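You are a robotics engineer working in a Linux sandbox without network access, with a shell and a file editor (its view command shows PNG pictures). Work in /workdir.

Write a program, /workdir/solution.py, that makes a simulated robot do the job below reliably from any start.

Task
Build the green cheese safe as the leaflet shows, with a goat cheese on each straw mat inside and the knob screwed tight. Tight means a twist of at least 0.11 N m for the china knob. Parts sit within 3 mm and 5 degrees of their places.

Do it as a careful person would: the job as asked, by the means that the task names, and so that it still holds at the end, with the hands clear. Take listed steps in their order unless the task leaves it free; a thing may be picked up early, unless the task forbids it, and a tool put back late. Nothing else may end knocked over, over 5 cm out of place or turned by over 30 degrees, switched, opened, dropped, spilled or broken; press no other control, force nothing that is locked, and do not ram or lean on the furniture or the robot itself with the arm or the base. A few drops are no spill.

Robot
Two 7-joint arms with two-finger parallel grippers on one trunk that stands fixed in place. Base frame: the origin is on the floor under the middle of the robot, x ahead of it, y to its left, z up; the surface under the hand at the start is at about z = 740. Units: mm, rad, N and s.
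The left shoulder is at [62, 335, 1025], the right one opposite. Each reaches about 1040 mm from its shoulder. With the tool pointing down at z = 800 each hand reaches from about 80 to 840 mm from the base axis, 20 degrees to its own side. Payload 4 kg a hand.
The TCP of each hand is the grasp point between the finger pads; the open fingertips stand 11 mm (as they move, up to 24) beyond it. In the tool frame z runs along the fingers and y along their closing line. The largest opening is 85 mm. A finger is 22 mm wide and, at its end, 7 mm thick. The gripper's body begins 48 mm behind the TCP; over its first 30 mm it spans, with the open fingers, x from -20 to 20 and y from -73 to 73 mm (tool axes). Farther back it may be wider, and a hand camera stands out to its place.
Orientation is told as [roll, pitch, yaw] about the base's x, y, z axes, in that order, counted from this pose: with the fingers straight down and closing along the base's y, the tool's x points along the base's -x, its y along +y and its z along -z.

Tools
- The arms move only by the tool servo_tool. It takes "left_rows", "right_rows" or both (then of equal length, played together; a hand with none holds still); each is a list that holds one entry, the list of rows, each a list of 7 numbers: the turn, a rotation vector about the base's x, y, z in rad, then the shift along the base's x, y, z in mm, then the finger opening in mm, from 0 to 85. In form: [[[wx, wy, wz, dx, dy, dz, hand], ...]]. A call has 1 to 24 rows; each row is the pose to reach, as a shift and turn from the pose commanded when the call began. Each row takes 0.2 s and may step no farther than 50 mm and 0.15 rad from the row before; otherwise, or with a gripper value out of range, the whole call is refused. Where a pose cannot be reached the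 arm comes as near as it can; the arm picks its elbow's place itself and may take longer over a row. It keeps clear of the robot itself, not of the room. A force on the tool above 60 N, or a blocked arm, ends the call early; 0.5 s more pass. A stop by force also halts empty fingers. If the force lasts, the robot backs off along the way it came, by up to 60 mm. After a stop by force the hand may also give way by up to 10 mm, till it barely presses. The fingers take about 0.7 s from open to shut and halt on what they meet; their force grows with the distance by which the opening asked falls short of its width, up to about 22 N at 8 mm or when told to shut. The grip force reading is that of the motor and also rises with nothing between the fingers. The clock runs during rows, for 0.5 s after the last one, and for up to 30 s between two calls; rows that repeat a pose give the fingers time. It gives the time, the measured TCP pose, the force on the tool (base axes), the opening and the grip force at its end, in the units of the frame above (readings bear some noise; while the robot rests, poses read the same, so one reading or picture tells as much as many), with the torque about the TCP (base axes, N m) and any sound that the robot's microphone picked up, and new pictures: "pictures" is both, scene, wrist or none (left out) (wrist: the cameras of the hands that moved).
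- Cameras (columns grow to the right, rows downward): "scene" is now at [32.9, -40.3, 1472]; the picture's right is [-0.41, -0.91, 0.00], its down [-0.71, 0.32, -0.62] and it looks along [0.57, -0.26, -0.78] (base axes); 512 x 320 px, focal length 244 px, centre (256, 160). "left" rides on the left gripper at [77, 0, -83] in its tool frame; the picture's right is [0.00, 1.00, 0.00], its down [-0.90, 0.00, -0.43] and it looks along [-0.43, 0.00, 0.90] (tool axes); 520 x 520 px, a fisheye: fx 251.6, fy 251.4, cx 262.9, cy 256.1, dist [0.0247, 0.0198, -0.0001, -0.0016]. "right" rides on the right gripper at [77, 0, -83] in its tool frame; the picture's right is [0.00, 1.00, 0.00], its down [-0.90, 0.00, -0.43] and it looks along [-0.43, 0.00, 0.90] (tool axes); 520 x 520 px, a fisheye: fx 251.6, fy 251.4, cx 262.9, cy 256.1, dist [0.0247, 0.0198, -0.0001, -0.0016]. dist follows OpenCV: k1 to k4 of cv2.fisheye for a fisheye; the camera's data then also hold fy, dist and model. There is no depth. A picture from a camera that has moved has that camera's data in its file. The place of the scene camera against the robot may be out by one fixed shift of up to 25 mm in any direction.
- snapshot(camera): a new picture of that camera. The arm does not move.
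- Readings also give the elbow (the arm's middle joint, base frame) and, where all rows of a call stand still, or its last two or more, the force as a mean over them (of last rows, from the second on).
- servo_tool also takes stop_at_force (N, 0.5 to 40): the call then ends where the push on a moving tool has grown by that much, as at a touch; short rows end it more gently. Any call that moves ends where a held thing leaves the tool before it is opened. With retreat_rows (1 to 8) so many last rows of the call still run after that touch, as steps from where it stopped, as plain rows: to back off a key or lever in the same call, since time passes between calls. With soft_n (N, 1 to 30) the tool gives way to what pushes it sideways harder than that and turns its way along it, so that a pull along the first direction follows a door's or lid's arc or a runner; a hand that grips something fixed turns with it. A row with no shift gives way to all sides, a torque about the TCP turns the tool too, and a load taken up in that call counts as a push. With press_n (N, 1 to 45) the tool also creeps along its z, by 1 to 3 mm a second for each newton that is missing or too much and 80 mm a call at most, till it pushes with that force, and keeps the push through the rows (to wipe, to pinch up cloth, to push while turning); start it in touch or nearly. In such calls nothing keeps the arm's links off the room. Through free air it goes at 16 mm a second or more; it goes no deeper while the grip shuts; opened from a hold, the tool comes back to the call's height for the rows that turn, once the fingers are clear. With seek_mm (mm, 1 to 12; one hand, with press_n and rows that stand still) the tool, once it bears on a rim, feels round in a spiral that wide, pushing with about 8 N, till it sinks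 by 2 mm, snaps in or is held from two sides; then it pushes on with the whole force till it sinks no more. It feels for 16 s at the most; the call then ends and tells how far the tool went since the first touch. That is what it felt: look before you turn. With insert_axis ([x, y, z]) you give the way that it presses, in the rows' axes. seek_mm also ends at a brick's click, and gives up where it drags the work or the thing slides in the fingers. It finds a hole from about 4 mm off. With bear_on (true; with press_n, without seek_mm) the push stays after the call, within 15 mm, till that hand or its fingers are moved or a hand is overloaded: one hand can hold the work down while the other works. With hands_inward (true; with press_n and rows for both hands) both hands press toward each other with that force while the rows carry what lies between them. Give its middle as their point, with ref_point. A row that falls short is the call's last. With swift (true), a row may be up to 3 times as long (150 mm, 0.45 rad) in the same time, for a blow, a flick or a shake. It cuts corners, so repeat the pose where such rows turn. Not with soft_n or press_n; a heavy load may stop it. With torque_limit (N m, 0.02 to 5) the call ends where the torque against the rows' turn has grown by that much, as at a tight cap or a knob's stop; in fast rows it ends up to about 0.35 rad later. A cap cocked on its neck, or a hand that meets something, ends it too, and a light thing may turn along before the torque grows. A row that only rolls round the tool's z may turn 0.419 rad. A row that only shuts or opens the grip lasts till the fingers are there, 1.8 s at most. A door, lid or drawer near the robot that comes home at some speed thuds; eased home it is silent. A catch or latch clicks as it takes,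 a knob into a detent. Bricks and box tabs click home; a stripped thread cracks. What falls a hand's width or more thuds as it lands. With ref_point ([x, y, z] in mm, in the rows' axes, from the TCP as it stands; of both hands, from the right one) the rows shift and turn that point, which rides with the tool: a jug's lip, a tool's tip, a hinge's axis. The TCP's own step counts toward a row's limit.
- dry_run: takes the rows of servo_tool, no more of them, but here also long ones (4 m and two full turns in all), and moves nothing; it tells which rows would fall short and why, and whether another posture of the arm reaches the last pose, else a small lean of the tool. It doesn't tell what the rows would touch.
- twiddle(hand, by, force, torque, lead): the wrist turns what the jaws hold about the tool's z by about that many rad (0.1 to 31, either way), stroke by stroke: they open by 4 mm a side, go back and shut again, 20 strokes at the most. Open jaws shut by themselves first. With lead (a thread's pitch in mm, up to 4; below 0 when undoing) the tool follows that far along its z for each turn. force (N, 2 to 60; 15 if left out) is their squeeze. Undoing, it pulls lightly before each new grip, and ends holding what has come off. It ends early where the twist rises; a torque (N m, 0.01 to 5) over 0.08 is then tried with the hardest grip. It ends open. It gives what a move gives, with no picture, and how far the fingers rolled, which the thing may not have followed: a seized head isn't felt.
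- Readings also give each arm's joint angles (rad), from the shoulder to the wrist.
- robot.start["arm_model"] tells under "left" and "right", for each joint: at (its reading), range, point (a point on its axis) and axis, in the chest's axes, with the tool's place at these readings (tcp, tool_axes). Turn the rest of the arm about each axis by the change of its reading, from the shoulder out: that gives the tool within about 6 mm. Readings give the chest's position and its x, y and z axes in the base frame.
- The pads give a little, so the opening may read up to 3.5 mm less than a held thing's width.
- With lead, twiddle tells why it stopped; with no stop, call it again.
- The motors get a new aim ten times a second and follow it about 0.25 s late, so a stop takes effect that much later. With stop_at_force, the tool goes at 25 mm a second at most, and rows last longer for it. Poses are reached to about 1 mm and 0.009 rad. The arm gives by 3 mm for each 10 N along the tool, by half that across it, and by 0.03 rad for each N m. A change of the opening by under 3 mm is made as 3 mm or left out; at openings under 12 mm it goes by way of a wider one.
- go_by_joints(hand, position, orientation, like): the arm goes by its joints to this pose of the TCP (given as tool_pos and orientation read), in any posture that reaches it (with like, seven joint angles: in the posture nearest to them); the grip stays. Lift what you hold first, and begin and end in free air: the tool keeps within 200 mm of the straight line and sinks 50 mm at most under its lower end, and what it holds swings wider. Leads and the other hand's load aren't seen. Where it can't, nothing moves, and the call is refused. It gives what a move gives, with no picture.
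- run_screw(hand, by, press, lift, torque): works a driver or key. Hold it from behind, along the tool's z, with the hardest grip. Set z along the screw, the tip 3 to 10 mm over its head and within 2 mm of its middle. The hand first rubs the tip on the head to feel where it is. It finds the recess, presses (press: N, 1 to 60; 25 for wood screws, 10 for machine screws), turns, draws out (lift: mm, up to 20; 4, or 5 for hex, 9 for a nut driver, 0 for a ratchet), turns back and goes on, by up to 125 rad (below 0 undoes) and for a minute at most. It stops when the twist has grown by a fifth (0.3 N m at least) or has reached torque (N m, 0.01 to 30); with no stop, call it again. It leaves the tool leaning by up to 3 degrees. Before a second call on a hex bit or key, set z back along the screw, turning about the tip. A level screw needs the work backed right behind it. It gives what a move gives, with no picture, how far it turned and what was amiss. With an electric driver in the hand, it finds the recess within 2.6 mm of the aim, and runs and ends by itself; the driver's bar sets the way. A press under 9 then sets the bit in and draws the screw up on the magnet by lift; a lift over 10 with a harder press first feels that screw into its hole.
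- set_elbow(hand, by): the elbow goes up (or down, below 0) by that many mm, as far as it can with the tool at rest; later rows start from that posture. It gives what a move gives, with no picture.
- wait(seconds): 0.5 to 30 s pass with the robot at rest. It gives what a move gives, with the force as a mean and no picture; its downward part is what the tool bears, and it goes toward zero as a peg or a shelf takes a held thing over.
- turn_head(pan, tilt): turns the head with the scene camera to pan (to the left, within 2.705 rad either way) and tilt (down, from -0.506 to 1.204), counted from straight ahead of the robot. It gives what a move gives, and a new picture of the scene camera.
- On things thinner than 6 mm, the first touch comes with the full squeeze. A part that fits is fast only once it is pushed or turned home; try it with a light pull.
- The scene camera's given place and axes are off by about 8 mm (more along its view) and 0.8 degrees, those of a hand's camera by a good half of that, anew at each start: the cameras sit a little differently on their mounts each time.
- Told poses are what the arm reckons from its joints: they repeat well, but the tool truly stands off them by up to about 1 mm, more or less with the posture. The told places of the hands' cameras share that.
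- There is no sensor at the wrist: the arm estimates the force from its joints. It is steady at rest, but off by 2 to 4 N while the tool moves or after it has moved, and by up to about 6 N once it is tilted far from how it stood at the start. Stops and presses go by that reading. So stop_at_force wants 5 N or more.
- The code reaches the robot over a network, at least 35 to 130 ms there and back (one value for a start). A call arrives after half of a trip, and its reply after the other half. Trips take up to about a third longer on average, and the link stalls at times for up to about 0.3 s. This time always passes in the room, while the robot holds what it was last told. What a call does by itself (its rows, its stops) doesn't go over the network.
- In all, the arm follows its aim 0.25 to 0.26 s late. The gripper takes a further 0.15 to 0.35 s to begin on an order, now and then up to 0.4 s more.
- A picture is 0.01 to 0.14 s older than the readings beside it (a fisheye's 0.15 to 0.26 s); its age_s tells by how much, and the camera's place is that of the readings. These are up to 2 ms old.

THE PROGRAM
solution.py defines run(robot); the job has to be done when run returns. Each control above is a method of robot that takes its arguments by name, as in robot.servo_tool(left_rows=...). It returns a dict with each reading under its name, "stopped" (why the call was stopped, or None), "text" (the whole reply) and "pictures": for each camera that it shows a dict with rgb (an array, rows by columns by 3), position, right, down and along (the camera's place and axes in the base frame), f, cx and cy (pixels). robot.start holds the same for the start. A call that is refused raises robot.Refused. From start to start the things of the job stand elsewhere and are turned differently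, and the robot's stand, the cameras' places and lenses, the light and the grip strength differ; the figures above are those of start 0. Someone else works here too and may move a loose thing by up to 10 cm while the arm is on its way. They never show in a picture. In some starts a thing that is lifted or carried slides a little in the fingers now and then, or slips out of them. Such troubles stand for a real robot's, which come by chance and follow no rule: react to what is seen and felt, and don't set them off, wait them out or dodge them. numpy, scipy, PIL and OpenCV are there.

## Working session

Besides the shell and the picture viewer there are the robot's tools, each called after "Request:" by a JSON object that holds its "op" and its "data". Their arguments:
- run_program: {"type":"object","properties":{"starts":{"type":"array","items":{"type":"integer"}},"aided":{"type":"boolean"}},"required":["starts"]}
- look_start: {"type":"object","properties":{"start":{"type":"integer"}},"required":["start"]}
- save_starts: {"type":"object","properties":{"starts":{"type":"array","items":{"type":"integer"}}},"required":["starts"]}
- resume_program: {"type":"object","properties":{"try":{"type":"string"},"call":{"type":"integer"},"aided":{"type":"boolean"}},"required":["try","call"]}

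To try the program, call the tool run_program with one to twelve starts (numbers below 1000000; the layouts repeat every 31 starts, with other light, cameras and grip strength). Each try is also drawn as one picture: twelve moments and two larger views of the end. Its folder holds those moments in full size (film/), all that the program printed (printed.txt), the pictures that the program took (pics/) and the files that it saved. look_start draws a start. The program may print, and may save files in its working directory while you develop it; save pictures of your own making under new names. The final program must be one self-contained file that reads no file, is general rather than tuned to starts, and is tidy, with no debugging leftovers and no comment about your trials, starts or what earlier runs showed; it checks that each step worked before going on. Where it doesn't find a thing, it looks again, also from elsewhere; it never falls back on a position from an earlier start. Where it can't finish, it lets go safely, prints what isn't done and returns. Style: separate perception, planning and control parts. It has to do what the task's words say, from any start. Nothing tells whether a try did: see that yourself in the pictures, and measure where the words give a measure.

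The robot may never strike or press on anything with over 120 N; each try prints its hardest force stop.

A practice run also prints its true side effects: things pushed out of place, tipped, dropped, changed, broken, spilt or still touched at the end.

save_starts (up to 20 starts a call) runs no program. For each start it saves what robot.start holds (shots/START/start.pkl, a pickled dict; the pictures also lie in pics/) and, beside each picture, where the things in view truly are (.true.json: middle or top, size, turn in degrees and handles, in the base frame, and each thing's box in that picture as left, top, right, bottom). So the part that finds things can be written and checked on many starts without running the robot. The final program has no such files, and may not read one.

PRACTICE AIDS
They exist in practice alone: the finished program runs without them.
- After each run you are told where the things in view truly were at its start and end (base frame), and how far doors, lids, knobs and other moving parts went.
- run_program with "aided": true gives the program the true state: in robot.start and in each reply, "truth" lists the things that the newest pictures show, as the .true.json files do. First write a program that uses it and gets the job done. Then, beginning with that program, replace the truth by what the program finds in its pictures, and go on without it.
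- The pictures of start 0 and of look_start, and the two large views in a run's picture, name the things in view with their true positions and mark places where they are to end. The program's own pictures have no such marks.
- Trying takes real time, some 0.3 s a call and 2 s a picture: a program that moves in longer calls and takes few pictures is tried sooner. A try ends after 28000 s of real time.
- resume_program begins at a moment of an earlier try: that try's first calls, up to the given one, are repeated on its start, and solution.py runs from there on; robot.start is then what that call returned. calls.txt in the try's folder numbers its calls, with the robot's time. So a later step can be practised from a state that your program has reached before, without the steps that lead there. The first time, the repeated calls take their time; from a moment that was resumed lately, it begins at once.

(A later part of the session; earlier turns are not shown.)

```bash
cd /workdir; cat src/c_view.py
```

```text
# =====================================================================================
# Perception
# =====================================================================================

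CHANNELS = np.array([[1 / 3, 1 / 3, 1 / 3], [-1, 1, 0], [0, -1, 1]], np.float32)
LIGHT, GREENNESS, BLUENESS = range(3)
GAMMA, BLACK_LEVEL = 2.2, 4.0
EDGE_STEP = 0.11


def finger_length(opening):
    """How far the fingertips stand beyond the TCP; they swing on an arc as they shut."""
    return float(np.sqrt(57.15 ** 2 - (opening / 2 - 5) ** 2) - 32.4)


def gripper_blocks(opening):
    """The corners of blocks that enclose the palm, the links and the fingers, in the tool frame."""
    inner, tip = opening / 2, finger_length(opening)
    blocks = [slab((-90, 30, 42), (-54, 14, 36))]
    for side in (-1, 1):
        def corners(*levels):
            return np.array([(x, side * y, z) for z, wide, near, far in levels
                             for x in (-wide, wide) for y in (near, far)], float)
        blocks.append(corners((tip, 11, inner, inner + 7.5), (tip - 38, 11, inner, inner + 15)))
        blocks.append(corners((tip - 38, 14, inner + 1, inner + 20), (tip - 48, 19.5, inner + 1, inner + 31),
                              (-70, 19.5, 10, 73)))
    return blocks


class View:
    """One picture from a hand's camera. Its mount is a shared record of that camera's error."""

    def __init__(self, picture, tool, opening, mount):
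        axes = np.column_stack([picture["right"], picture["down"], picture["along"]])
        self.told = frame(picture["position"], Rotation.from_matrix(axes).as_matrix())
        self.tool, self.mount = tool, mount
        self.focus = np.array([picture["f"], picture["fy"]])
        self.centre = np.array([picture["cx"], picture["cy"]])
        self.lens = np.r_[np.asarray(picture["dist"])[::-1], 1.0]
        self.rgb = cv2.GaussianBlur((255 * (picture["rgb"] / 255) ** GAMMA).astype(np.float32), (0, 0), 0.6)
        self.planes = np.log(self.rgb + BLACK_LEVEL) @ CHANNELS.T / GAMMA
        self.opening = opening
        self.clear = self.clear_pixels()

    @property
    def pose(self):
        return self.told @ twist(self.mount)

    def project(self, points, camera=None):
        camera = self.pose if camera is None else camera
        local = (np.asarray(points, float) - camera[:3, 3]) @ camera[:3, :3]
        off_axis = np.hypot(local[..., 0], local[..., 1]) + 1e-9
        angle = np.arctan2(off_axis, local[..., 2])
        scale = angle * np.polyval(self.lens, angle ** 2) / off_axis
        return self.centre + self.focus * local[..., :2] * scale[..., None]

    def clear_pixels(self):
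        """Where the picture shows the room, rather than the gripper or the rim of the lens."""
        clear = np.zeros(self.rgb.shape[:2], np.uint8)
        cv2.circle(clear, tuple(int(c) for c in self.centre), int(1.1 * self.focus[0]), 1, -1)
        clear[:3] = clear[-3:] = clear[:, :3] = clear[:, -3:] = 0
        gripper = np.zeros_like(clear)
        for block in gripper_blocks(self.opening):
            outline = self.project(carry(self.tool, block)).round().astype(np.int32)
            cv2.fillConvexPoly(gripper, cv2.convexHull(outline), 1)
        slack = 5 if self.mount.any() else 29
        return clear & (1 - cv2.dilate(gripper, np.ones((slack, slack), np.uint8)))

    @staticmethod
    def sample(image, pixels, how=cv2.INTER_LINEAR):
        """The image's values at a grid of pixel places."""
        return cv2.remap(image, pixels.astype(np.float32), None, how)

    def shows(self, pixels):
        columns, rows = np.moveaxis(np.clip(pixels.round().astype(int), 0, min(self.clear.shape) - 1), -1, 0)
        return self.clear[rows, columns] > 0

    def colours(self, points, others):
        """The channels' values at points in the room, and which of these the view shows."""
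        pixels = self.project(points)
        seen = self.shows(pixels) & ~hidden(points, self.pose[:3, 3], others.solids)
        return self.sample(self.planes, pixels[None])[0], seen


def hidden(points, eye, solids):
    """Which points lie behind one of the solids, as seen from the eye."""
    behind = np.zeros(len(points), bool)
    rays = points - eye
    for planes, _ in solids:
        outside = planes[:, :3] @ eye + planes[:, 3] + 0.25
        rate = rays @ planes[:, :3].T
        crossing = -outside / np.where(np.abs(rate) < 1e-9, 1e-9, rate)
        enter = np.where(rate < 0, crossing, 0).max(axis=1)
        leave = np.where(rate >= 0, crossing, 1).min(axis=1)
        behind |= enter < np.minimum(leave, 1)
    return behind


def visible_runs(view, shape, pose, others):
    """The runs of a shape that the view should show, and which of them are creases within its outline."""
    eye = carry(inverse(pose), view.pose[:3, 3])
    runs = shape.runs
    sight = unit(eye - runs[:, MIDDLE])
    facing_a, facing_b = (np.sum(sight * runs[:, face], axis=1) for face in (FACE_A, FACE_B))
    crease = (facing_a > 0.15) & (facing_b > 0.15) & (runs[:, SHARP] > 0)
    keep = (facing_a * facing_b < 0) | crease
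    runs, crease = runs[keep], crease[keep]
    if len(runs):
        places = carry(pose, runs[:, MIDDLE])
        keep = view.shows(view.project(places)) & ~hidden(runs[:, MIDDLE], eye, shape.solids)
        keep &= ~hidden(places, view.pose[:3, 3], others.solids)
        runs, crease = runs[keep], crease[keep]
    return runs, crease


def edge_profiles(view, runs, crease, pose, reach):
    """For each run: its pixel, its normal in the picture, and the strength of an edge at offsets along that."""
    camera = inverse(pose) @ view.pose
    middle = view.project(runs[:, MIDDLE], camera)
    span = view.project(runs[:, MIDDLE] + runs[:, SPAN], camera) - middle
    normal = unit(span[:, ::-1] * (1, -1))
    outward = view.project(runs[:, MIDDLE] + runs[:, OUTWARD], camera) - middle
    normal *= np.where(np.sum(outward * normal, axis=1) < 0, -1, 1)[:, None]
    offsets = np.arange(-reach - 1.5, reach + 1.6, 0.5)
    across = middle[:, None] + offsets[:, None] * normal[:, None]
    colours = np.mean([view.sample(view.rgb, across + k * span[:, None]) for k in (-1, -0.5, 0, 0.5, 1)], axis=0)
    level = cv2.blur(colours, (17, 1), borderType=cv2.BORDER_REPLICATE)[:, 2:-2] + BLACK_LEVEL
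    step = (colours[:, 4:] - colours[:, :-4]) / level @ CHANNELS.T
    strength = np.where(crease[:, None], 0.5 * np.abs(step[..., LIGHT]), np.einsum("ntc,nc->nt", step, runs[:, CUE]))
    strength *= view.shows(across[:, 2:-2]) * (np.linalg.norm(span, axis=1) > 0.25)[:, None]
    return middle, normal, offsets[2:-2], strength


class Match:
    """The edges that one view shows near those of a shape."""

    def __init__(self, view, shape, pose, others, reach):
        self.view = view
        runs, crease = visible_runs(view, shape, pose, others)
        if reach > 3:
            runs, crease = runs[~crease], crease[~crease]
        self.points, self.outline, self.weight = runs[:, MIDDLE], ~crease, np.zeros(len(runs))
        self.pixels = self.normal = np.zeros((len(runs), 2))
        if len(runs):
            middle, self.normal, offsets, strength = edge_profiles(view, runs, crease, pose, reach)
            left, here, right = strength[:, :-2], strength[:, 1:-1], strength[:, 2:]
            peaks = (here >= left) & (here > right) & (here > 0.4 * EDGE_STEP)
            merit = peaks * here * np.exp(-0.5 * (offsets[1:-1] / reach) ** 2)
            best = (np.arange(len(runs)), merit.argmax(axis=1))
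            bend = np.minimum(left[best] - 2 * here[best] + right[best], -1e-9)
            found = offsets[1:-1][best[1]] + np.clip(0.25 * (left[best] - right[best]) / bend, -0.25, 0.25)
            self.pixels = middle + found[:, None] * self.normal
            self.weight = peaks[best] * np.minimum(here[best] / EDGE_STEP, 1.0)

    def misses(self, pose, camera=None):
        """By how many pixels the shape's edges lie off the seen ones."""
        return np.sum((self.view.project(carry(pose, self.points), camera) - self.pixels) * self.normal, axis=1)


def robust_solve(misses, weight, start, spread, scale):
    """Least squares that discounts misses beyond the scale; the unknowns are expected within their spread of 0."""
    values = np.array(start, float)
    for _ in range(4):
        now = misses(values)
        slopes = np.column_stack([(misses(values + 1e-3 * step) - now) / 1e-3 for step in np.diag(spread)])
        trust = weight / (1 + (now / scale) ** 2)
        normal = slopes.T @ (slopes * trust[:, None]) + np.eye(len(values))
        values -= spread * np.linalg.solve(normal, slopes.T @ (trust * now) + values / spread)
    return values, spread * np.sqrt(np.diag(np.linalg.inv(normal)))


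class Fit:
    """A shape laid over pictures. `freedom` gives the spread of its shifts and turns about `pivot`."""

    def __init__(self, views, shape, pose, freedom, others=Shape(), reaches=(8, 5, 3, 2), pivot=None):
        freedom = np.array(freedom, float)
        free = np.flatnonzero(freedom)
        pivot = frame(pose[:3, 3]) if pivot is None else pivot
        local = inverse(pivot) @ pose

        def posed(values):
            six = np.zeros(6)
            six[free] = values
            return pivot @ twist(six) @ local

        def misses(values):
            there = posed(values)
            return np.concatenate([match.misses(there) for match in matches])

        values = np.zeros(len(free))
        for reach in reaches:
            matches = [Match(view, shape, posed(values), others, reach) for view in views]
            weight = np.concatenate([match.weight for match in matches])
            values, self.doubt = robust_solve(misses, weight, values, freedom[free], 0.3 * reach)
        self.pose, self.change = posed(values), values
        outline = np.concatenate([match.outline for match in matches])
        self.count = int(outline.sum())
        self.support = float(np.sum(outline * weight * np.exp(-0.5 * misses(values) ** 2)))
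        self.quality = self.support / max(self.count, 1)


ON_TABLE = (20, 20, 0, 0, 0, 0.2)
ROUND_ON_TABLE = (20, 20, 0, 0, 0, 0)
ROUGHLY = (8, 8, 5, 0.015, 0.015, 0.05)


def calibrate(views, things):
    """Finds a camera's error on its mount from its views of things at rest, given as (shape, rough pose)."""
    mount = views[0].mount
    spread = np.r_[4, 4, 7, 0.007, 0.007, 0.007, [20, 20, 0.2] * len(things)]

    def posed(values, index):
        x, y, yaw = values[6 + 3 * index:9 + 3 * index]
        return shifted(things[index][1], (x, y, 0)) @ turned(yaw)

    def misses(values):
        error, poses = twist(values[:6]), [posed(values, index) for index in range(len(things))]
        return np.concatenate([match.misses(poses[index], match.view.told @ error) for index, match in matches])

    matches = []
    for (index, (shape, pose)), view in itertools.product(enumerate(things), views):
        fit = Fit([view], shape, pose, ROUGHLY, reaches=(14, 9, 5, 3))
        if fit.support > 30 and fit.quality > 0.5:
            matches.append((index, Match(view, shape, fit.pose, Shape(), 2)))
    if len(matches) < 3:
        return False
    values = np.r_[mount, np.zeros(3 * len(things))]
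    weight = np.concatenate([match.weight for _, match in matches])
    for scale in (30, 4, 1):
        values, doubt = robust_solve(misses, weight, values, spread, scale)
    mount[:] = values[:6]
    for view in views:
        view.clear = view.clear_pixels()
    note('calibrate', len(matches), values[:6], doubt[:3], np.average(np.abs(misses(values)) < 1.5, weights=weight))  #DEV
    return doubt[:3].max() < 1.5 and np.average(np.abs(misses(values)) < 1.5, weights=weight) > 0.8
```

```bash
cd /workdir; cat src/d_find.py
```

```text
SEARCH_CORNER, SEARCH_CELL, SEARCH_SIZE = np.array([300.0, -690.0]), 3.0, (250, 460)
FULL_CONTRAST = 0.15


class Slices:
    """Pictures blended on level planes. What lies at a plane's height shows sharp on it, seen from above."""

    def __init__(self, views):
        self.views, self.planes = views, {}
        self.grid = np.stack(np.indices(SEARCH_SIZE), axis=-1) * SEARCH_CELL + SEARCH_CORNER
        self.casts = [np.median(image[weight >= 0.3 * weight.max()], axis=0)
                      for image, weight in (self._lay(view, 0.0) for view in views)]

    def _lay(self, view, height):
        points = np.dstack([self.grid, np.full(SEARCH_SIZE, TABLE + height)])
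        pixels = view.project(points)
        nearness = 1e5 / np.sum((points - view.pose[:3, 3]) ** 2, axis=2)
        return view.sample(view.planes, pixels), view.sample(view.clear, pixels, cv2.INTER_NEAREST) * nearness

    def at(self, height, gains):
        """How much of a colour shows at a height over the table."""
        if height not in self.planes:
            total, weights = 0.0, 1e-6
            for view, cast in zip(self.views, self.casts):
                image, weight = self._lay(view, height)
                total, weights = total + (image - cast) * weight[..., None], weights + weight[..., None]
            self.planes[height] = cv2.GaussianBlur((total / weights).astype(np.float32), (0, 0), 0.6)
        return self.planes[height] @ np.float32(gains)

    def spots(self, probes, yaws, count):
        """The level poses at which most probes find their contrast, best first, each with its score."""
        rim = int(max(np.linalg.norm([inside, outside], axis=1).max() for _, _, inside, outside in probes)
                  / SEARCH_CELL) + 1
        images = {key: np.pad(self.at(*key) / FULL_CONTRAST, rim) for key in {probe[:2] for probe in probes}}
        best, best_yaw = np.full(SEARCH_SIZE, -1.0), np.zeros(SEARCH_SIZE)
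        for yaw in yaws:
            turn, score = spin(yaw * UP)[:2, :2] / SEARCH_CELL, 0.0
            for height, gains, *places in probes:
                inside, outside = (images[height, gains][i:i + SEARCH_SIZE[0], j:j + SEARCH_SIZE[1]]
                                   for i, j in np.round(places @ turn.T).astype(int) + rim)
                score = score + np.tanh(inside - outside) / len(probes)
            best_yaw[score > best] = yaw
            best = np.maximum(best, score)
        found = []
        for _ in range(count):
            cell = np.unravel_index(best.argmax(), SEARCH_SIZE)
            found.append((flat(*self.grid[cell], TABLE, best_yaw[cell]), float(best[cell])))
            best[np.linalg.norm(self.grid - self.grid[cell], axis=2) < 25] = -1
        return found


# A probe compares two places on a slice: (height, gains of the channels, inside, outside).
GREENER, REDDER, WHITER, WOODIER = (0, 1, 0), (0, -1, 0), (0.1, 0, 0.7), (0, 0, -1)
DARKER, PALER = (-0.4, 0, 0), (0.3, 0.7, 0)


def round_probes(height, gains, inner, outer, centre=(0, 0), count=12):
    return [(height, gains, centre + inner * way[:2], centre + outer * way[:2]) for way in ring(1, 0, count)]


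def side_probes(height, gains, start, end, inner, outer, count):
    """Probes along a straight edge, with the outside on its right."""
    outward = unit(np.subtract(end, start)[::-1] * (1.0, -1.0))
    return [(height, gains, place - inner * outward, place + outer * outward)
            for place in np.linspace(start, end, 2 * count + 1)[1::2]]


def oblong_probes(height, gains, half_x, half_y, count):
    corners = np.array([(-1, -1), (1, -1), (1, 1), (-1, 1)]) * (half_x, half_y)
    return [probe for start, end in zip(corners, np.roll(corners, -1, axis=0))
            for probe in side_probes(height, gains, start, end, 5, 8, count)]


def plate_probes(height):
    return (oblong_probes(height, GREENER, PLATE_HALF, PLATE_HALF, 4)
            + [probe for corner in CORNERS for probe in round_probes(height, DARKER, 3, 13, corner, 4)])


def moved_probes(probes, pose):
    turn, place = pose[:2, :2], pose[:2, 3]
    return [(round(height + pose[2, 3]), gains, turn @ inside + place, turn @ outside + place)
            for height, gains, inside, outside in probes]


FLOOR_PROBES = plate_probes(FLOOR_HEIGHT)
ROOF_PROBES = plate_probes(ROOF_PLATE) + round_probes(42, REDDER, 8, 34)
CHEESE_PROBES = round_probes(28, WHITER, 18, 34)
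KNOB_PROBES = round_probes(28, WHITER, 10, 23)
POST_PROBES = [(height, WOODIER, np.array([0, 6 * side]), np.array([0, 24 * side]))
               for height in (0, 40, 78) for side in (-1, 1)]
PANEL_PROBES = [(93, GREENER, np.array([x, 0]), np.array([x * reach, side])) for x in (-51, -18, 18, 51)
                for reach, side in ((1, -12), (1, 12), (1.4, 0)) if side or abs(x) > 50]
HOLDER_PROBES = [(HOLDER_HEIGHT, PALER, np.array([-20, y]), np.array([-36, y])) for y in np.linspace(-98, 98, 8)]
RACK_PROBES = [(24, PALER, np.array([67 * side, y]), np.array([82 * side, y]))
               for y in (-42, 0, 42) for side in (-1, 1)]
LEAFLET_PROBES = (side_probes(0, WHITER, (0, 210), (0, -210), 6, 7, 24)
                  + [probe for z in (0, 42) for side in (-1, 1) for probe in side_probes(
                      z, WHITER, *[(0.36 * z + x, 210 * side) for x in (30, 5)[::side]], 8, 12, 2)])

# How each kind of thing is searched for: its probes, and the yaws at which they are tried.
LOOKS = {
    "roof": (ROOF_PROBES, degrees(0, 90, 4)),
    "floor": (FLOOR_PROBES, degrees(0, 90, 4)),
    "rack": (RACK_PROBES, degrees(-180, 180, 4)),
    "holder": (HOLDER_PROBES, degrees(-80, 81, 4)),
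    "leaflet": (LEAFLET_PROBES, degrees(-40, 41, 2)),
    "cheese": (CHEESE_PROBES, [0.0]),
    "knob": (KNOB_PROBES, [0.0]),
    "post": (POST_PROBES, degrees(0, 90, 15)),
    "panel": (PANEL_PROBES, degrees(0, 180, 4)),
}
SHAPES = {"roof": ROOF, "floor": FLOOR, "rack": RACK, "holder": HOLDER, "leaflet": LEAFLET,
          "cheese": CHEESE, "knob": KNOB, "post": POST, "panel": PANEL}
ROUND = ("cheese", "knob")
SEEN_WELL = 0.52

# How far a thing may lie off its expected pose in a near view: on the table, and between the fingers.
NEAR, NEAR_ROUND, NEAR_REACHES = (10, 10, 0.7, 0.002, 0.002, 0.1), (10, 10, 0.5, 0, 0, 0), (16, 9, 5, 3, 2)
IN_HAND = {
    "cheese": (4, 0.7, 1.0, 0, 0.01, 0),
    "post": (3, 0.7, 1.5, 0.003, 0.05, 0.005),
    "panel": (3, 0.7, 1.5, 0.003, 0.05, 0.005),
    "roof": (3, 0.7, 1.5, 0.005, 0.05, 0.05),
    "knob": (3, 0.7, 1.0, 0, 0.01, 0),
}


def mats_turn(views, floor):
    """The turn of the floor's frame that brings the mats, which are yellower than the floor, to their places."""
    yellowness = np.zeros(2)
    for view in views:
        patches = [carry(floor @ turned(turn) @ place, lathe((0, 7), (0, 14)))
                   for turn in (0, QUARTER) for place in MAT_PLACES]
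        colours, seen = view.colours(np.vstack(patches), Shape())
        if seen.all():
            yellowness -= (colours[:, GREENNESS] + colours[:, BLUENESS]).reshape(2, -1).mean(axis=1)
    return turned(QUARTER * yellowness.argmax())


GROOVE_PROBES = [np.array([(x, y, z) for x, z in line for y in (-8.5, 0, 8.5)], float) for line in (
    [(13.3, z) for z in range(25, 96, 10)], [(x, POST_BODY + 0.3) for x in (9, 10, 11)])]


def grooves_seen(view, post, others):
    """How surely each side of a post is grooved (above 0) or plain: a groove is a dark stripe and a dark notch."""
    grooved = np.zeros(4)
    fit = Fit([view], POST, post, (3, 3, 3, 0.01, 0.01, 0), others, reaches=(4, 3, 2))
    if fit.support < 10:
        return grooved
    others = others + POST.at(fit.pose)
    for side, probes in itertools.product(range(4), GROOVE_PROBES):
        points = carry(fit.pose @ turned(side * QUARTER), probes)
        colours, seen = view.colours(points, others)
        light, seen = colours[:, LIGHT].reshape(-1, 3), seen.reshape(-1, 3).all(axis=1)
        left, middle, *_, last = view.project(points[[0, 1, -2]])
        (a, b), (c, d) = middle - left, unit(last - middle)
        width = abs(a * d - b * c)
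        if width > 2.5 and seen.mean() > 0.4:
            darkness = np.median((light[:, [0, 2]].min(axis=1) - light[:, 1])[seen])
            grooved[side] += width * np.clip(darkness - 0.28, -0.2, 0.2)
    return grooved


def grooves_turn(views, post, others):
    """The turn of a post's frame that points its x and y out of the grooves, and how clearly they show."""
    grooved = sum(grooves_seen(view, post, others) for view in views)
    merits = [grooved @ np.roll((1, 1, -1, -1), side) for side in range(4)]
    return turned(QUARTER * np.argmax(merits)), np.diff(np.sort(merits))[-1]


class Body:
    """Something that stands by itself or is borne by another. `place` is its pose on its bearer, None if unknown."""

    def __init__(self, name, bearer=None, place=None):
        self.name, self.bearer, self.place = name, bearer, place

    @property
    def root(self):
        return self.bearer.root if self.bearer else self

    @property
    def known(self):
        return self.place is not None and self.root.place is not None

    @property
    def pose(self):
        return self.bearer.pose @ self.place if self.bearer else self.place

    def put(self, pose, bearer=None):
        self.bearer, self.place = bearer, inverse(bearer.pose) @ pose if bearer else pose


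class Thing(Body):
    def __init__(self, name, bearer=None, place=None):
        super().__init__(name, bearer, place)
        self.shape, self.built = SHAPES[name], False


class Room:
    """What is known of the things on the table."""

    def __init__(self):
        self.roof, self.floor, self.rack, self.holder, self.leaflet, *self.cheeses, self.knob = self.things = [
            Thing(name) for name in ("roof", "floor", "rack", "holder", "leaflet", "cheese", "cheese", "knob")]
        self.posts = [Thing("post", self.holder, slot) for slot in POST_SLOTS]
        self.panels = [Thing("panel", self.rack, slot) for slot in PANEL_SLOTS]
        self.things += self.posts + self.panels
        self.front = np.inf

    def load(self, thing):
        """The thing and all that it bears, each with its pose in the thing's frame."""
        return [(thing, np.eye(4))] + [(upper, other.place @ place) for other in self.things if other.bearer is thing
                                       for upper, place in self.load(other)]

    def whole(self, thing):
        return join(part.shape.at(place) for part, place in self.load(thing))

    def around(self, *things):
        """The bodies of everything but these things and their loads."""
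        left_out = [part for thing in things for part, _ in self.load(thing)]
        return join(other.shape.at(other.pose).unseen() for other in self.things
                    if other.known and other not in left_out)

    def fit(self, thing, views, pose=None, freedom=None, **options):
        if freedom is None:
            freedom = ROUND_ON_TABLE if thing.name in ROUND else ON_TABLE
        return Fit(views, self.whole(thing), thing.pose if pose is None else pose, freedom,
                   self.around(thing), **options)

    def candidates(self, thing, slices, count):
        """Where the thing could stand on the table without being inside another."""
        probes = [probe for part, place in self.load(thing) for probe in moved_probes(LOOKS[part.name][0], place)]
        taken = [(other.pose, other.shape.solids[0]) for other in self.things
                 if other.known and other.root is other and other is not thing]
        return [pose for pose, _ in slices.spots(probes, LOOKS[thing.name][1], count)
                if all((planes @ inverse(there) @ (*pose[:2, 3], TABLE + 10, 1)).max() > 12
                       for there, (planes, _) in taken)]

    def search(self, thing, slices):
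        thing.place = None
        fits = [self.fit(thing, slices.views, pose) for pose in self.candidates(thing, slices, 8)[:5]]
        best = max(fits, key=lambda fit: fit.support / (fit.count + 10), default=None)
        note("search", thing.name, [(round(f.quality, 2), f.count, *f.pose[:2, 3].round().tolist()) for f in fits])  #DEV
        if best and best.quality > (0.3 if thing is self.leaflet else SEEN_WELL):
            thing.put(best.pose)

    def find_plates(self, views):
        """The roof and the floor as (shape, rough pose), found without trusting the cameras' mounts."""
        slices, plates = Slices(views), []
        for plate in (self.roof, self.floor):
            plate.put(next(iter(self.candidates(plate, slices, 8)), None))
            plates += [(plate.shape, plate.pose)] * plate.known
        return plates

    def update(self, views):
        """Brings all things up to date from views of the whole table; tells which were not found."""
        slices, lost = Slices(views), []
        for thing in [thing for thing in self.things if not thing.bearer]:
            fit = self.fit(thing, views) if thing.known else None
            note("update", thing.name, fit and (fit.quality, fit.count, fit.change))  #DEV
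            if fit and fit.quality > SEEN_WELL:
                thing.put(fit.pose)
            elif not (fit and thing is self.leaflet):
                thing.place = None
                lost.append(thing)
        for thing in lost:
            self.search(thing, slices)
        if self.floor.known and len(self.load(self.floor)) == 1:
            self.floor.place = self.floor.place @ mats_turn(views, self.floor.pose)
        for post in self.posts:
            if post.known and post.bearer is self.holder:
                turn, clearness = grooves_turn(views, post.pose, self.around(post))
                note("grooves", yaw_of(turn), clearness)  #DEV
                post.place = post.place @ turn if clearness > 1 else post.place
        self.front = min([self.front] + [corners[:, 0].min() for _, corners in self.around().solids])
        return [thing for thing in lost if not thing.known]

    def sight(self, thing, view):
        """Brings a thing up to date from one near view; gives its pose as that view has it, or None."""
        base = thing.root
        fit = self.fit(base, [view], freedom=NEAR_ROUND if base.name in ROUND else NEAR, reaches=NEAR_REACHES)
        note("sight", base.name, fit.quality, fit.count, fit.change, fit.doubt)  #DEV
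        if fit.quality < SEEN_WELL or fit.support < 8:
            return None
        seen = fit.pose @ inverse(base.pose) @ thing.pose
        base.put(levelled(fit.pose, TABLE))
        return seen

    def settle(self, thing, view, seen, freedom):
        """Measures where a thing sits on its bearer, given the bearer's pose in the view; tells if it shows."""
        fit = self.fit(thing, [view], seen @ thing.place, freedom)
        note("settle", thing.name, fit.quality, fit.count, fit.change, fit.doubt)  #DEV
        if fit.quality > SEEN_WELL:
            thing.place = levelled(inverse(seen) @ fit.pose, thing.place[2, 3])
        return fit.quality > SEEN_WELL

    def sight_held(self, thing, view):
        """Measures how a thing lies in the fingers; tells if it shows there."""
        closing = view.tool[:3, 1]
        pivot = frame(view.tool[:3, 3], np.column_stack([unit(np.cross(closing, UP)), closing, UP]))
        fit = self.fit(thing, [view], freedom=IN_HAND[thing.name], reaches=NEAR_REACHES, pivot=pivot)
        note("held", thing.name, fit.quality, fit.count, fit.change, fit.doubt)  #DEV
        if fit.quality > SEEN_WELL:
            thing.put(fit.pose, thing.bearer)
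        return fit.quality > SEEN_WELL
```

```bash
cd /workdir; cat src/e_plan.py
```

```text
# =====================================================================================
# Planning
# =====================================================================================

# How each kind of part is handled. height: of the grip on it; opening: before and after the grip;
# width: between the fingers; hover: its height over its place before it goes in; rise: the hand's height over
# the grip for a look; period: the least turn that leaves it the same; yaws, leans: the grips that are tried.
Hold = namedtuple("Hold", "height opening width hover rise period yaws leans")
HOLDS = {
    "cheese": Hold(27, 68, 49.3, 15, 45, np.pi / 12, degrees(0, 360, 15), np.radians([0, 12, 24, 35, -12, -24, -35])),
    "post": Hold(85, 38, 26, 20, 62, 2 * np.pi, degrees(0, 360, 90), degrees(-21, 22, 7)),
    "panel": Hold(94, 22, 6, 120, 45, np.pi, degrees(0, 360, 180), degrees(-15, 16, 5)),
    "roof": Hold(51, 54, 34, 21, 45, QUARTER, degrees(0, 360, 15), degrees(-10, 11, 5)),
    "knob": Hold(32, 52, 32.6, 22, 45, np.pi / 12, degrees(0, 360, 15), degrees(-30, 31, 10)),
}
Move = namedtuple("Move", "cost hand thing grip place")

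SHOULDER = np.array([62.0, 335.0, 1025.0])
ARM_REACH, WRIST_BACK = 727.0, 309.5
ROLL_LEAST, ROLL_MOST, ROLL_SEAM = -0.15, 5.1, -0.67
CRUISE_HEIGHT = 930.0


class Arm:
    """What an arm can reach. Its roll is the tool's yaw, counted inward from the way in which the arm points."""

    def __init__(self, side):
        self.side, self.shoulder = side, SHOULDER * (1, side, 1)

    def wrist(self, tool):
        return tool[:3, 3] - WRIST_BACK * tool[:3, 2] - self.shoulder

    def heading(self, tool):
        """The tool's yaw, unwound as the wrist has it, and the roll."""
        x, y, _ = self.wrist(tool)
        bearing, yaw = np.arctan2(y, x), np.arctan2(-tool[0, 1], tool[1, 1])
        roll = (self.side * (yaw - bearing) - ROLL_SEAM) % (2 * np.pi) + ROLL_SEAM
        return bearing + self.side * roll, roll

    def slack(self, tool):
        """By how much the pose lies within reach."""
        in_range = ROLL_LEAST < self.heading(tool)[1] < ROLL_MOST
        return ARM_REACH - np.linalg.norm(self.wrist(tool)) if in_range else -np.inf

    def ceiling(self, tool):
        """The greatest height to which the tool could be raised."""
        x, y, z = self.wrist(tool)
        return tool[2, 3] - z + np.sqrt(max(ARM_REACH ** 2 - x * x - y * y, 0))


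def skin(corners, spacing):
    """Points all over a convex solid."""
    hull = ConvexHull(corners)
    points = [hull.points[hull.vertices]]
    for triangle in hull.points[hull.simplices]:
        count = int(np.linalg.norm(triangle - np.roll(triangle, 1, axis=0), axis=1).max() / spacing) + 1
        shares = [(i, j, count - i - j) for i in range(count + 1) for j in range(count + 1 - i)]
        points.append(shares @ triangle / count)
    points = np.vstack(points)
    _, firsts = np.unique(np.round(points / spacing), axis=0, return_index=True)
    return points[np.union1d(firsts, np.arange(len(hull.vertices)))]


@functools.lru_cache(None)
def gripper_skin(*openings):
    """The gripper at these openings, with its camera and the wrist, in the tool frame."""
    blocks = [slab((-130, 42.5, 26), (-70, 42.5, 26)) + (67.5, 0, 0), lathe((-300, 48), (-90, 48))]
    return np.vstack([skin(block, 11) for block in blocks]
                     + [skin(block, 6) for opening in openings for block in gripper_blocks(opening)])


@functools.lru_cache(None)
def part_skin(name):
    return np.vstack([skin(corners, 7) for _, corners in SHAPES[name].solids])


class Relief:
    """The heights of bodies on the table, as a map."""
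    CORNER, CELL, SIZE = np.array([200.0, -800.0]), 2.0, (450, 800)

    def __init__(self, shape):
        heights = np.full(self.SIZE, TABLE, np.float32)
        for planes, corners in shape.solids:
            (x0, y0), (x1, y1) = self.cells(corners.min(axis=0)), self.cells(corners.max(axis=0)) + 1
            places = np.moveaxis(np.mgrid[x0:x1, y0:y1], 0, -1) * self.CELL + self.CORNER
            upward = np.where(np.abs(planes[:, 2]) < 1e-6, 1e-6, planes[:, 2])
            levels = -(places @ planes[:, :2].T + planes[:, 3]) / upward
            top, bottom = levels[..., upward > 0].min(axis=-1), levels[..., upward < 0].max(axis=-1)
            heights[x0:x1, y0:y1] = np.maximum(heights[x0:x1, y0:y1], np.where(top >= bottom, top, TABLE))
        self.maps = {0: heights}

    def cells(self, points):
        return np.clip(np.round((points[..., :2] - self.CORNER) / self.CELL).astype(int), 0, np.array(self.SIZE) - 1)

    def depth(self, points, margin):
        """How far the points would have to rise to be over all that lies within the margin beside them."""
        if margin not in self.maps:
            disc = cv2.getStructuringElement(cv2.MORPH_ELLIPSE, (2 * int(margin / self.CELL) + 1,) * 2)
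            self.maps[margin] = cv2.dilate(self.maps[0], disc)
        cells = self.cells(points)
        return float(np.max(self.maps[margin][cells[:, 0], cells[:, 1]] - points[:, 2]))


def paced(poses, step, turn=0.14):
    """Even steps along a chain of poses, none longer than a step or a turn."""
    places, turns = np.array(poses)[:, :3, 3], Rotation.from_matrix(np.array(poses)[:, :3, :3])
    lengths = np.maximum(np.linalg.norm(np.diff(places, axis=0), axis=1) / step,
                         (turns[1:] * turns[:-1].inv()).magnitude() / turn)
    along = np.r_[0, np.cumsum(lengths + 1e-6)]
    stops = np.linspace(0, along[-1], int(np.ceil(along[-1])) + 1)[1:]
    places = np.column_stack([np.interp(stops, along, values) for values in places.T])
    return [frame(*pair) for pair in zip(places, Slerp(along, turns)(stops).as_matrix())]


def sweep(arm, start, end, bow, haste):
    """A close chain of poses from start to end, bowed aside, and turning early (haste under 1) or late."""
    first, last = arm.heading(start)[0], arm.heading(end)[0]
    count = 2 + int(max((distance(start, end) + 2 * np.linalg.norm(bow)) / 12, abs(last - first) / 0.1))
    shares = np.linspace(0, 1, count)
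    turning = np.clip(shares / haste, 0, 1) if haste < 1 else np.clip(1 - (1 - shares) * haste, 0, 1)
    leans = Slerp([0, 1], Rotation.from_matrix([spin(-first * UP) @ start[:3, :3], spin(-last * UP) @ end[:3, :3]]))
    turns = Rotation.from_rotvec(np.outer(first + (last - first) * turning, UP)) * leans(turning)
    places = (np.outer(1 - shares, start[:3, 3]) + np.outer(shares, end[:3, 3])
              + np.outer(4 * shares * (1 - shares), (*bow, 0)))
    return [frame(*pair) for pair in zip(places, turns.as_matrix())]


def overpass(arm, chain, body, relief, margin, cruise):
    """The chain at heights at which the body clears the relief, or None where that is out of reach."""
    heights, ceilings = np.array([(pose[2, 3], arm.ceiling(pose)) for pose in chain]).T
    needs = heights + margin + [relief.depth(carry(pose, body), margin) for pose in chain]
    needs = np.max([needs, np.r_[needs[1:], 0], np.r_[0, needs[:-1]]], axis=0)
    if (needs > ceilings).any() or not all(np.isfinite(arm.slack(pose)) for pose in chain[len(chain) // 4:]):
        return None
    wanted = np.maximum(needs, np.r_[heights[0], np.full(len(chain) - 2, cruise), heights[-1]])
    wanted = np.minimum(np.maximum.accumulate(wanted), np.maximum.accumulate(wanted[::-1])[::-1])
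    steps = np.arange(len(chain))
    wanted = np.max(wanted - 12 * np.abs(steps - steps[:, None]), axis=1)
    return [raised(pose, by) for pose, by in zip(chain, np.minimum(wanted, ceilings) - heights)]


def route(arm, start, end, body, relief, cruise=0.0):
    """Three legs of poses from start to end: straight up, over all that is in the way, straight down; or None."""
    bows = [np.zeros(2)] + [way[:2] for reach in (50, 110) for way in ring(reach, 0, 8)]
    for margin, (bow, haste) in itertools.product((14, 8), itertools.product(bows, (1, 0.5, 2))):
        chain = overpass(arm, sweep(arm, start, end, bow, haste), body, relief, margin, cruise)
        if chain:
            return [[start, chain[0]], chain, [chain[-1], end]]
    return None


def stances(arm, name, pose, relief, lift, upright=False):
    """The grips, as (yaw, lean), by which the arm can hold a part at a pose and lift it; each with cost and yaw."""
    hold, found = HOLDS[name], {}
    body = gripper_skin(hold.opening, hold.width)
    for yaw, lean in itertools.product(hold.yaws, [0.0] if upright else hold.leans):
        tool = pose @ tool_pose(0, 0, hold.height, yaw, lean)
        slack = arm.slack(raised(tool, lift))
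        if slack > 0:
            points = carry(tool, body)
            crowding = next((cost for margin, cost in ((12, 0), (6, 1.5), (2, 5))
                             if relief.depth(points, margin) < -2), None)
            if crowding is not None:
                heading, roll = arm.heading(tool)
                awkwardness = 0.3 * abs(roll - 0.8) + 14 * abs(lean) + 0.1 * max(0, 20 - slack)
                found[yaw, lean] = (crowding + awkwardness, heading)
    return found


class Planner:
    """Chooses hands, grips and ways. `can_follow(hand, legs)` asks the robot whether a way is within reach."""

    def __init__(self, room, hands, can_follow):
        self.room, self.hands, self.can_follow = room, hands, can_follow

    def relief(self, *left_out):
        return Relief(self.room.around(*left_out, *self.hands))

    def way(self, hand, end, opening):
        """The legs by which a hand gets from where it is to a pose, with what it holds."""
        body = gripper_skin(hand.aim, opening)
        if hand.thing:
            body = np.vstack([body, carry(hand.thing.place, part_skin(hand.thing.name))])
        return route(hand.arm, hand.pose, end, body, self.relief(), 0.0 if hand.thing else CRUISE_HEIGHT)

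    def choices(self, thing, place, upright):
        """The best move of each hand and lean that takes the thing to the place, as far as its two ends go."""
        hold, relief, best = HOLDS[thing.name], self.relief(thing), {}
        for hand in self.hands:
            picks = stances(hand.arm, thing.name, thing.pose, relief, hold.rise, upright)
            lift = max(hold.rise, hold.hover)
            drops = stances(hand.arm, thing.name, place, relief, lift, upright) if picks else {}
            now = hand.arm.heading(hand.pose)[0]
            for ((yaw, lean), (first, turn)), ((last_yaw, last_lean), (last, last_turn)) in itertools.product(
                    picks.items(), drops.items()):
                if lean == last_lean and abs(wrap(last_yaw - yaw, hold.period)) < 1e-3:
                    cost = first + last + 0.4 * abs(turn - now) + 0.8 * abs(last_turn - turn)
                    key = (hand, lean, round(last_turn))
                    if key not in best or cost < best[key].cost:
                        best[key] = Move(cost, hand, thing, tool_pose(0, 0, hold.height, yaw, lean),
                                         place @ turned(last_yaw - yaw))
        return list(best.values())

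    def carrying(self, move):
        """The legs of a move from the grip to the part's place, or None."""
        hold, thing = HOLDS[move.thing.name], move.thing
        body = np.vstack([gripper_skin(hold.width), carry(inverse(move.grip), part_skin(thing.name))])
        start, end = thing.pose @ move.grip, move.place @ move.grip
        legs = route(move.hand.arm, start, raised(end, hold.hover), body, self.relief(thing))
        return legs and legs + [[raised(end, hold.hover), end]]

    def move(self, things, place, upright=False):
        """The cheapest move that takes one of the things to the place, or None."""
        moves = [move for thing in things for move in self.choices(thing, place, upright)]
        for move in sorted(moves, key=lambda move: move.cost)[:20]:
            hold, grip = HOLDS[move.thing.name], move.thing.pose @ move.grip
            above = raised(grip, hold.rise)
            carrying = self.carrying(move)
            fetching = carrying and self.way(move.hand, above, hold.opening)
            if fetching and self.can_follow(move.hand, fetching + [[above, grip]] + carrying):
                return move
        return None

    def free_spots(self, thing, near):
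        """Places on the table, among the things on it, where the thing could be set down; the nearest first."""
        relief = self.relief(thing)
        corners = np.vstack([corners for _, corners in self.room.around(*self.hands).solids])
        (_, right, _), (back, left, _) = corners.min(axis=0), corners.max(axis=0)
        spots = [flat(x, y, TABLE) for x in np.arange(self.room.front + 30, min(back, 750), 25)
                 for y in np.arange(right + 50, left - 30, 25)]
        spots = [spot for spot in spots if relief.depth(carry(spot, part_skin(thing.name)), 24) <= 0]
        return sorted(spots, key=lambda spot: distance(spot, near))

    def relay(self, thing, place, upright=False):
        """A move to a spot on the table from which a new grip, of either hand, takes the thing to the place."""
        before = thing.bearer, thing.place
        for spot in self.free_spots(thing, place)[:80]:
            thing.put(spot)
            onward = [move for move in self.choices(thing, place, upright) if move.cost < 9]
            onward = any(self.carrying(move) for move in sorted(onward, key=lambda move: move.cost)[:3])
            thing.bearer, thing.place = before
            move = onward and self.move([thing], spot)
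            if move:
                return move
        return None

    def placing(self, hand, place):
        """The best of the turns of a place that are the same for the held part, or None if none is in reach."""
        thing, relief, options = hand.thing, self.relief(), []
        hold, now = HOLDS[thing.name], hand.arm.heading(hand.pose)[0]
        for turn in np.arange(0, 2 * np.pi - 1e-3, hold.period):
            tool = place @ turned(turn) @ inverse(thing.place)
            points = carry(tool, gripper_skin(hold.opening, hold.width))
            if hand.arm.slack(raised(tool, hold.hover)) > -4 and relief.depth(points, 2) < 0:
                crowding = sum(relief.depth(points, margin) > -2 for margin in (6, 12))
                options.append((2 * crowding + abs(hand.arm.heading(tool)[0] - now), turn))
        return next((place @ turned(turn) for _, turn in sorted(options) if self.way(
            hand, raised(place @ turned(turn), hold.hover) @ inverse(thing.place), hand.aim)), None)

    def shortfall(self, floor):
        """By how much the farthest place of a post or panel lies out of reach for an upright grip."""
        arm = min(self.hands, key=lambda hand: np.linalg.norm(hand.arm.wrist(self.room.holder.pose))).arm
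        tools = [floor @ place @ tool_pose(0, 0, HOLDS[name].height + max(HOLDS[name].hover, HOLDS[name].rise))
                 for name, places in (("post", POST_PLACES), ("panel", PANEL_PLACES)) for place in places]
        return max(0.0, max(np.linalg.norm(arm.wrist(tool)) for tool in tools) - ARM_REACH + 10)

    def pull(self):
        """The shift along one of its sides that brings the floor best within reach, without meeting anything."""
        floor, relief = self.room.floor.pose, self.relief(self.room.floor)
        options = [(self.shortfall(floor), np.zeros(3))]
        for side in range(4):
            for length in range(10, 140, 5):
                shift = length * (floor @ turned(side * QUARTER))[:3, 0]
                points = carry(shifted(floor, shift), part_skin("floor"))
                if relief.depth(points, 6) > 0.5 or points[:, 0].min() < self.room.front - 25:
                    break
                options.append((self.shortfall(shifted(floor, shift)) + 0.1 * length, shift))
        return min(options, key=lambda option: option[0])[1]
```

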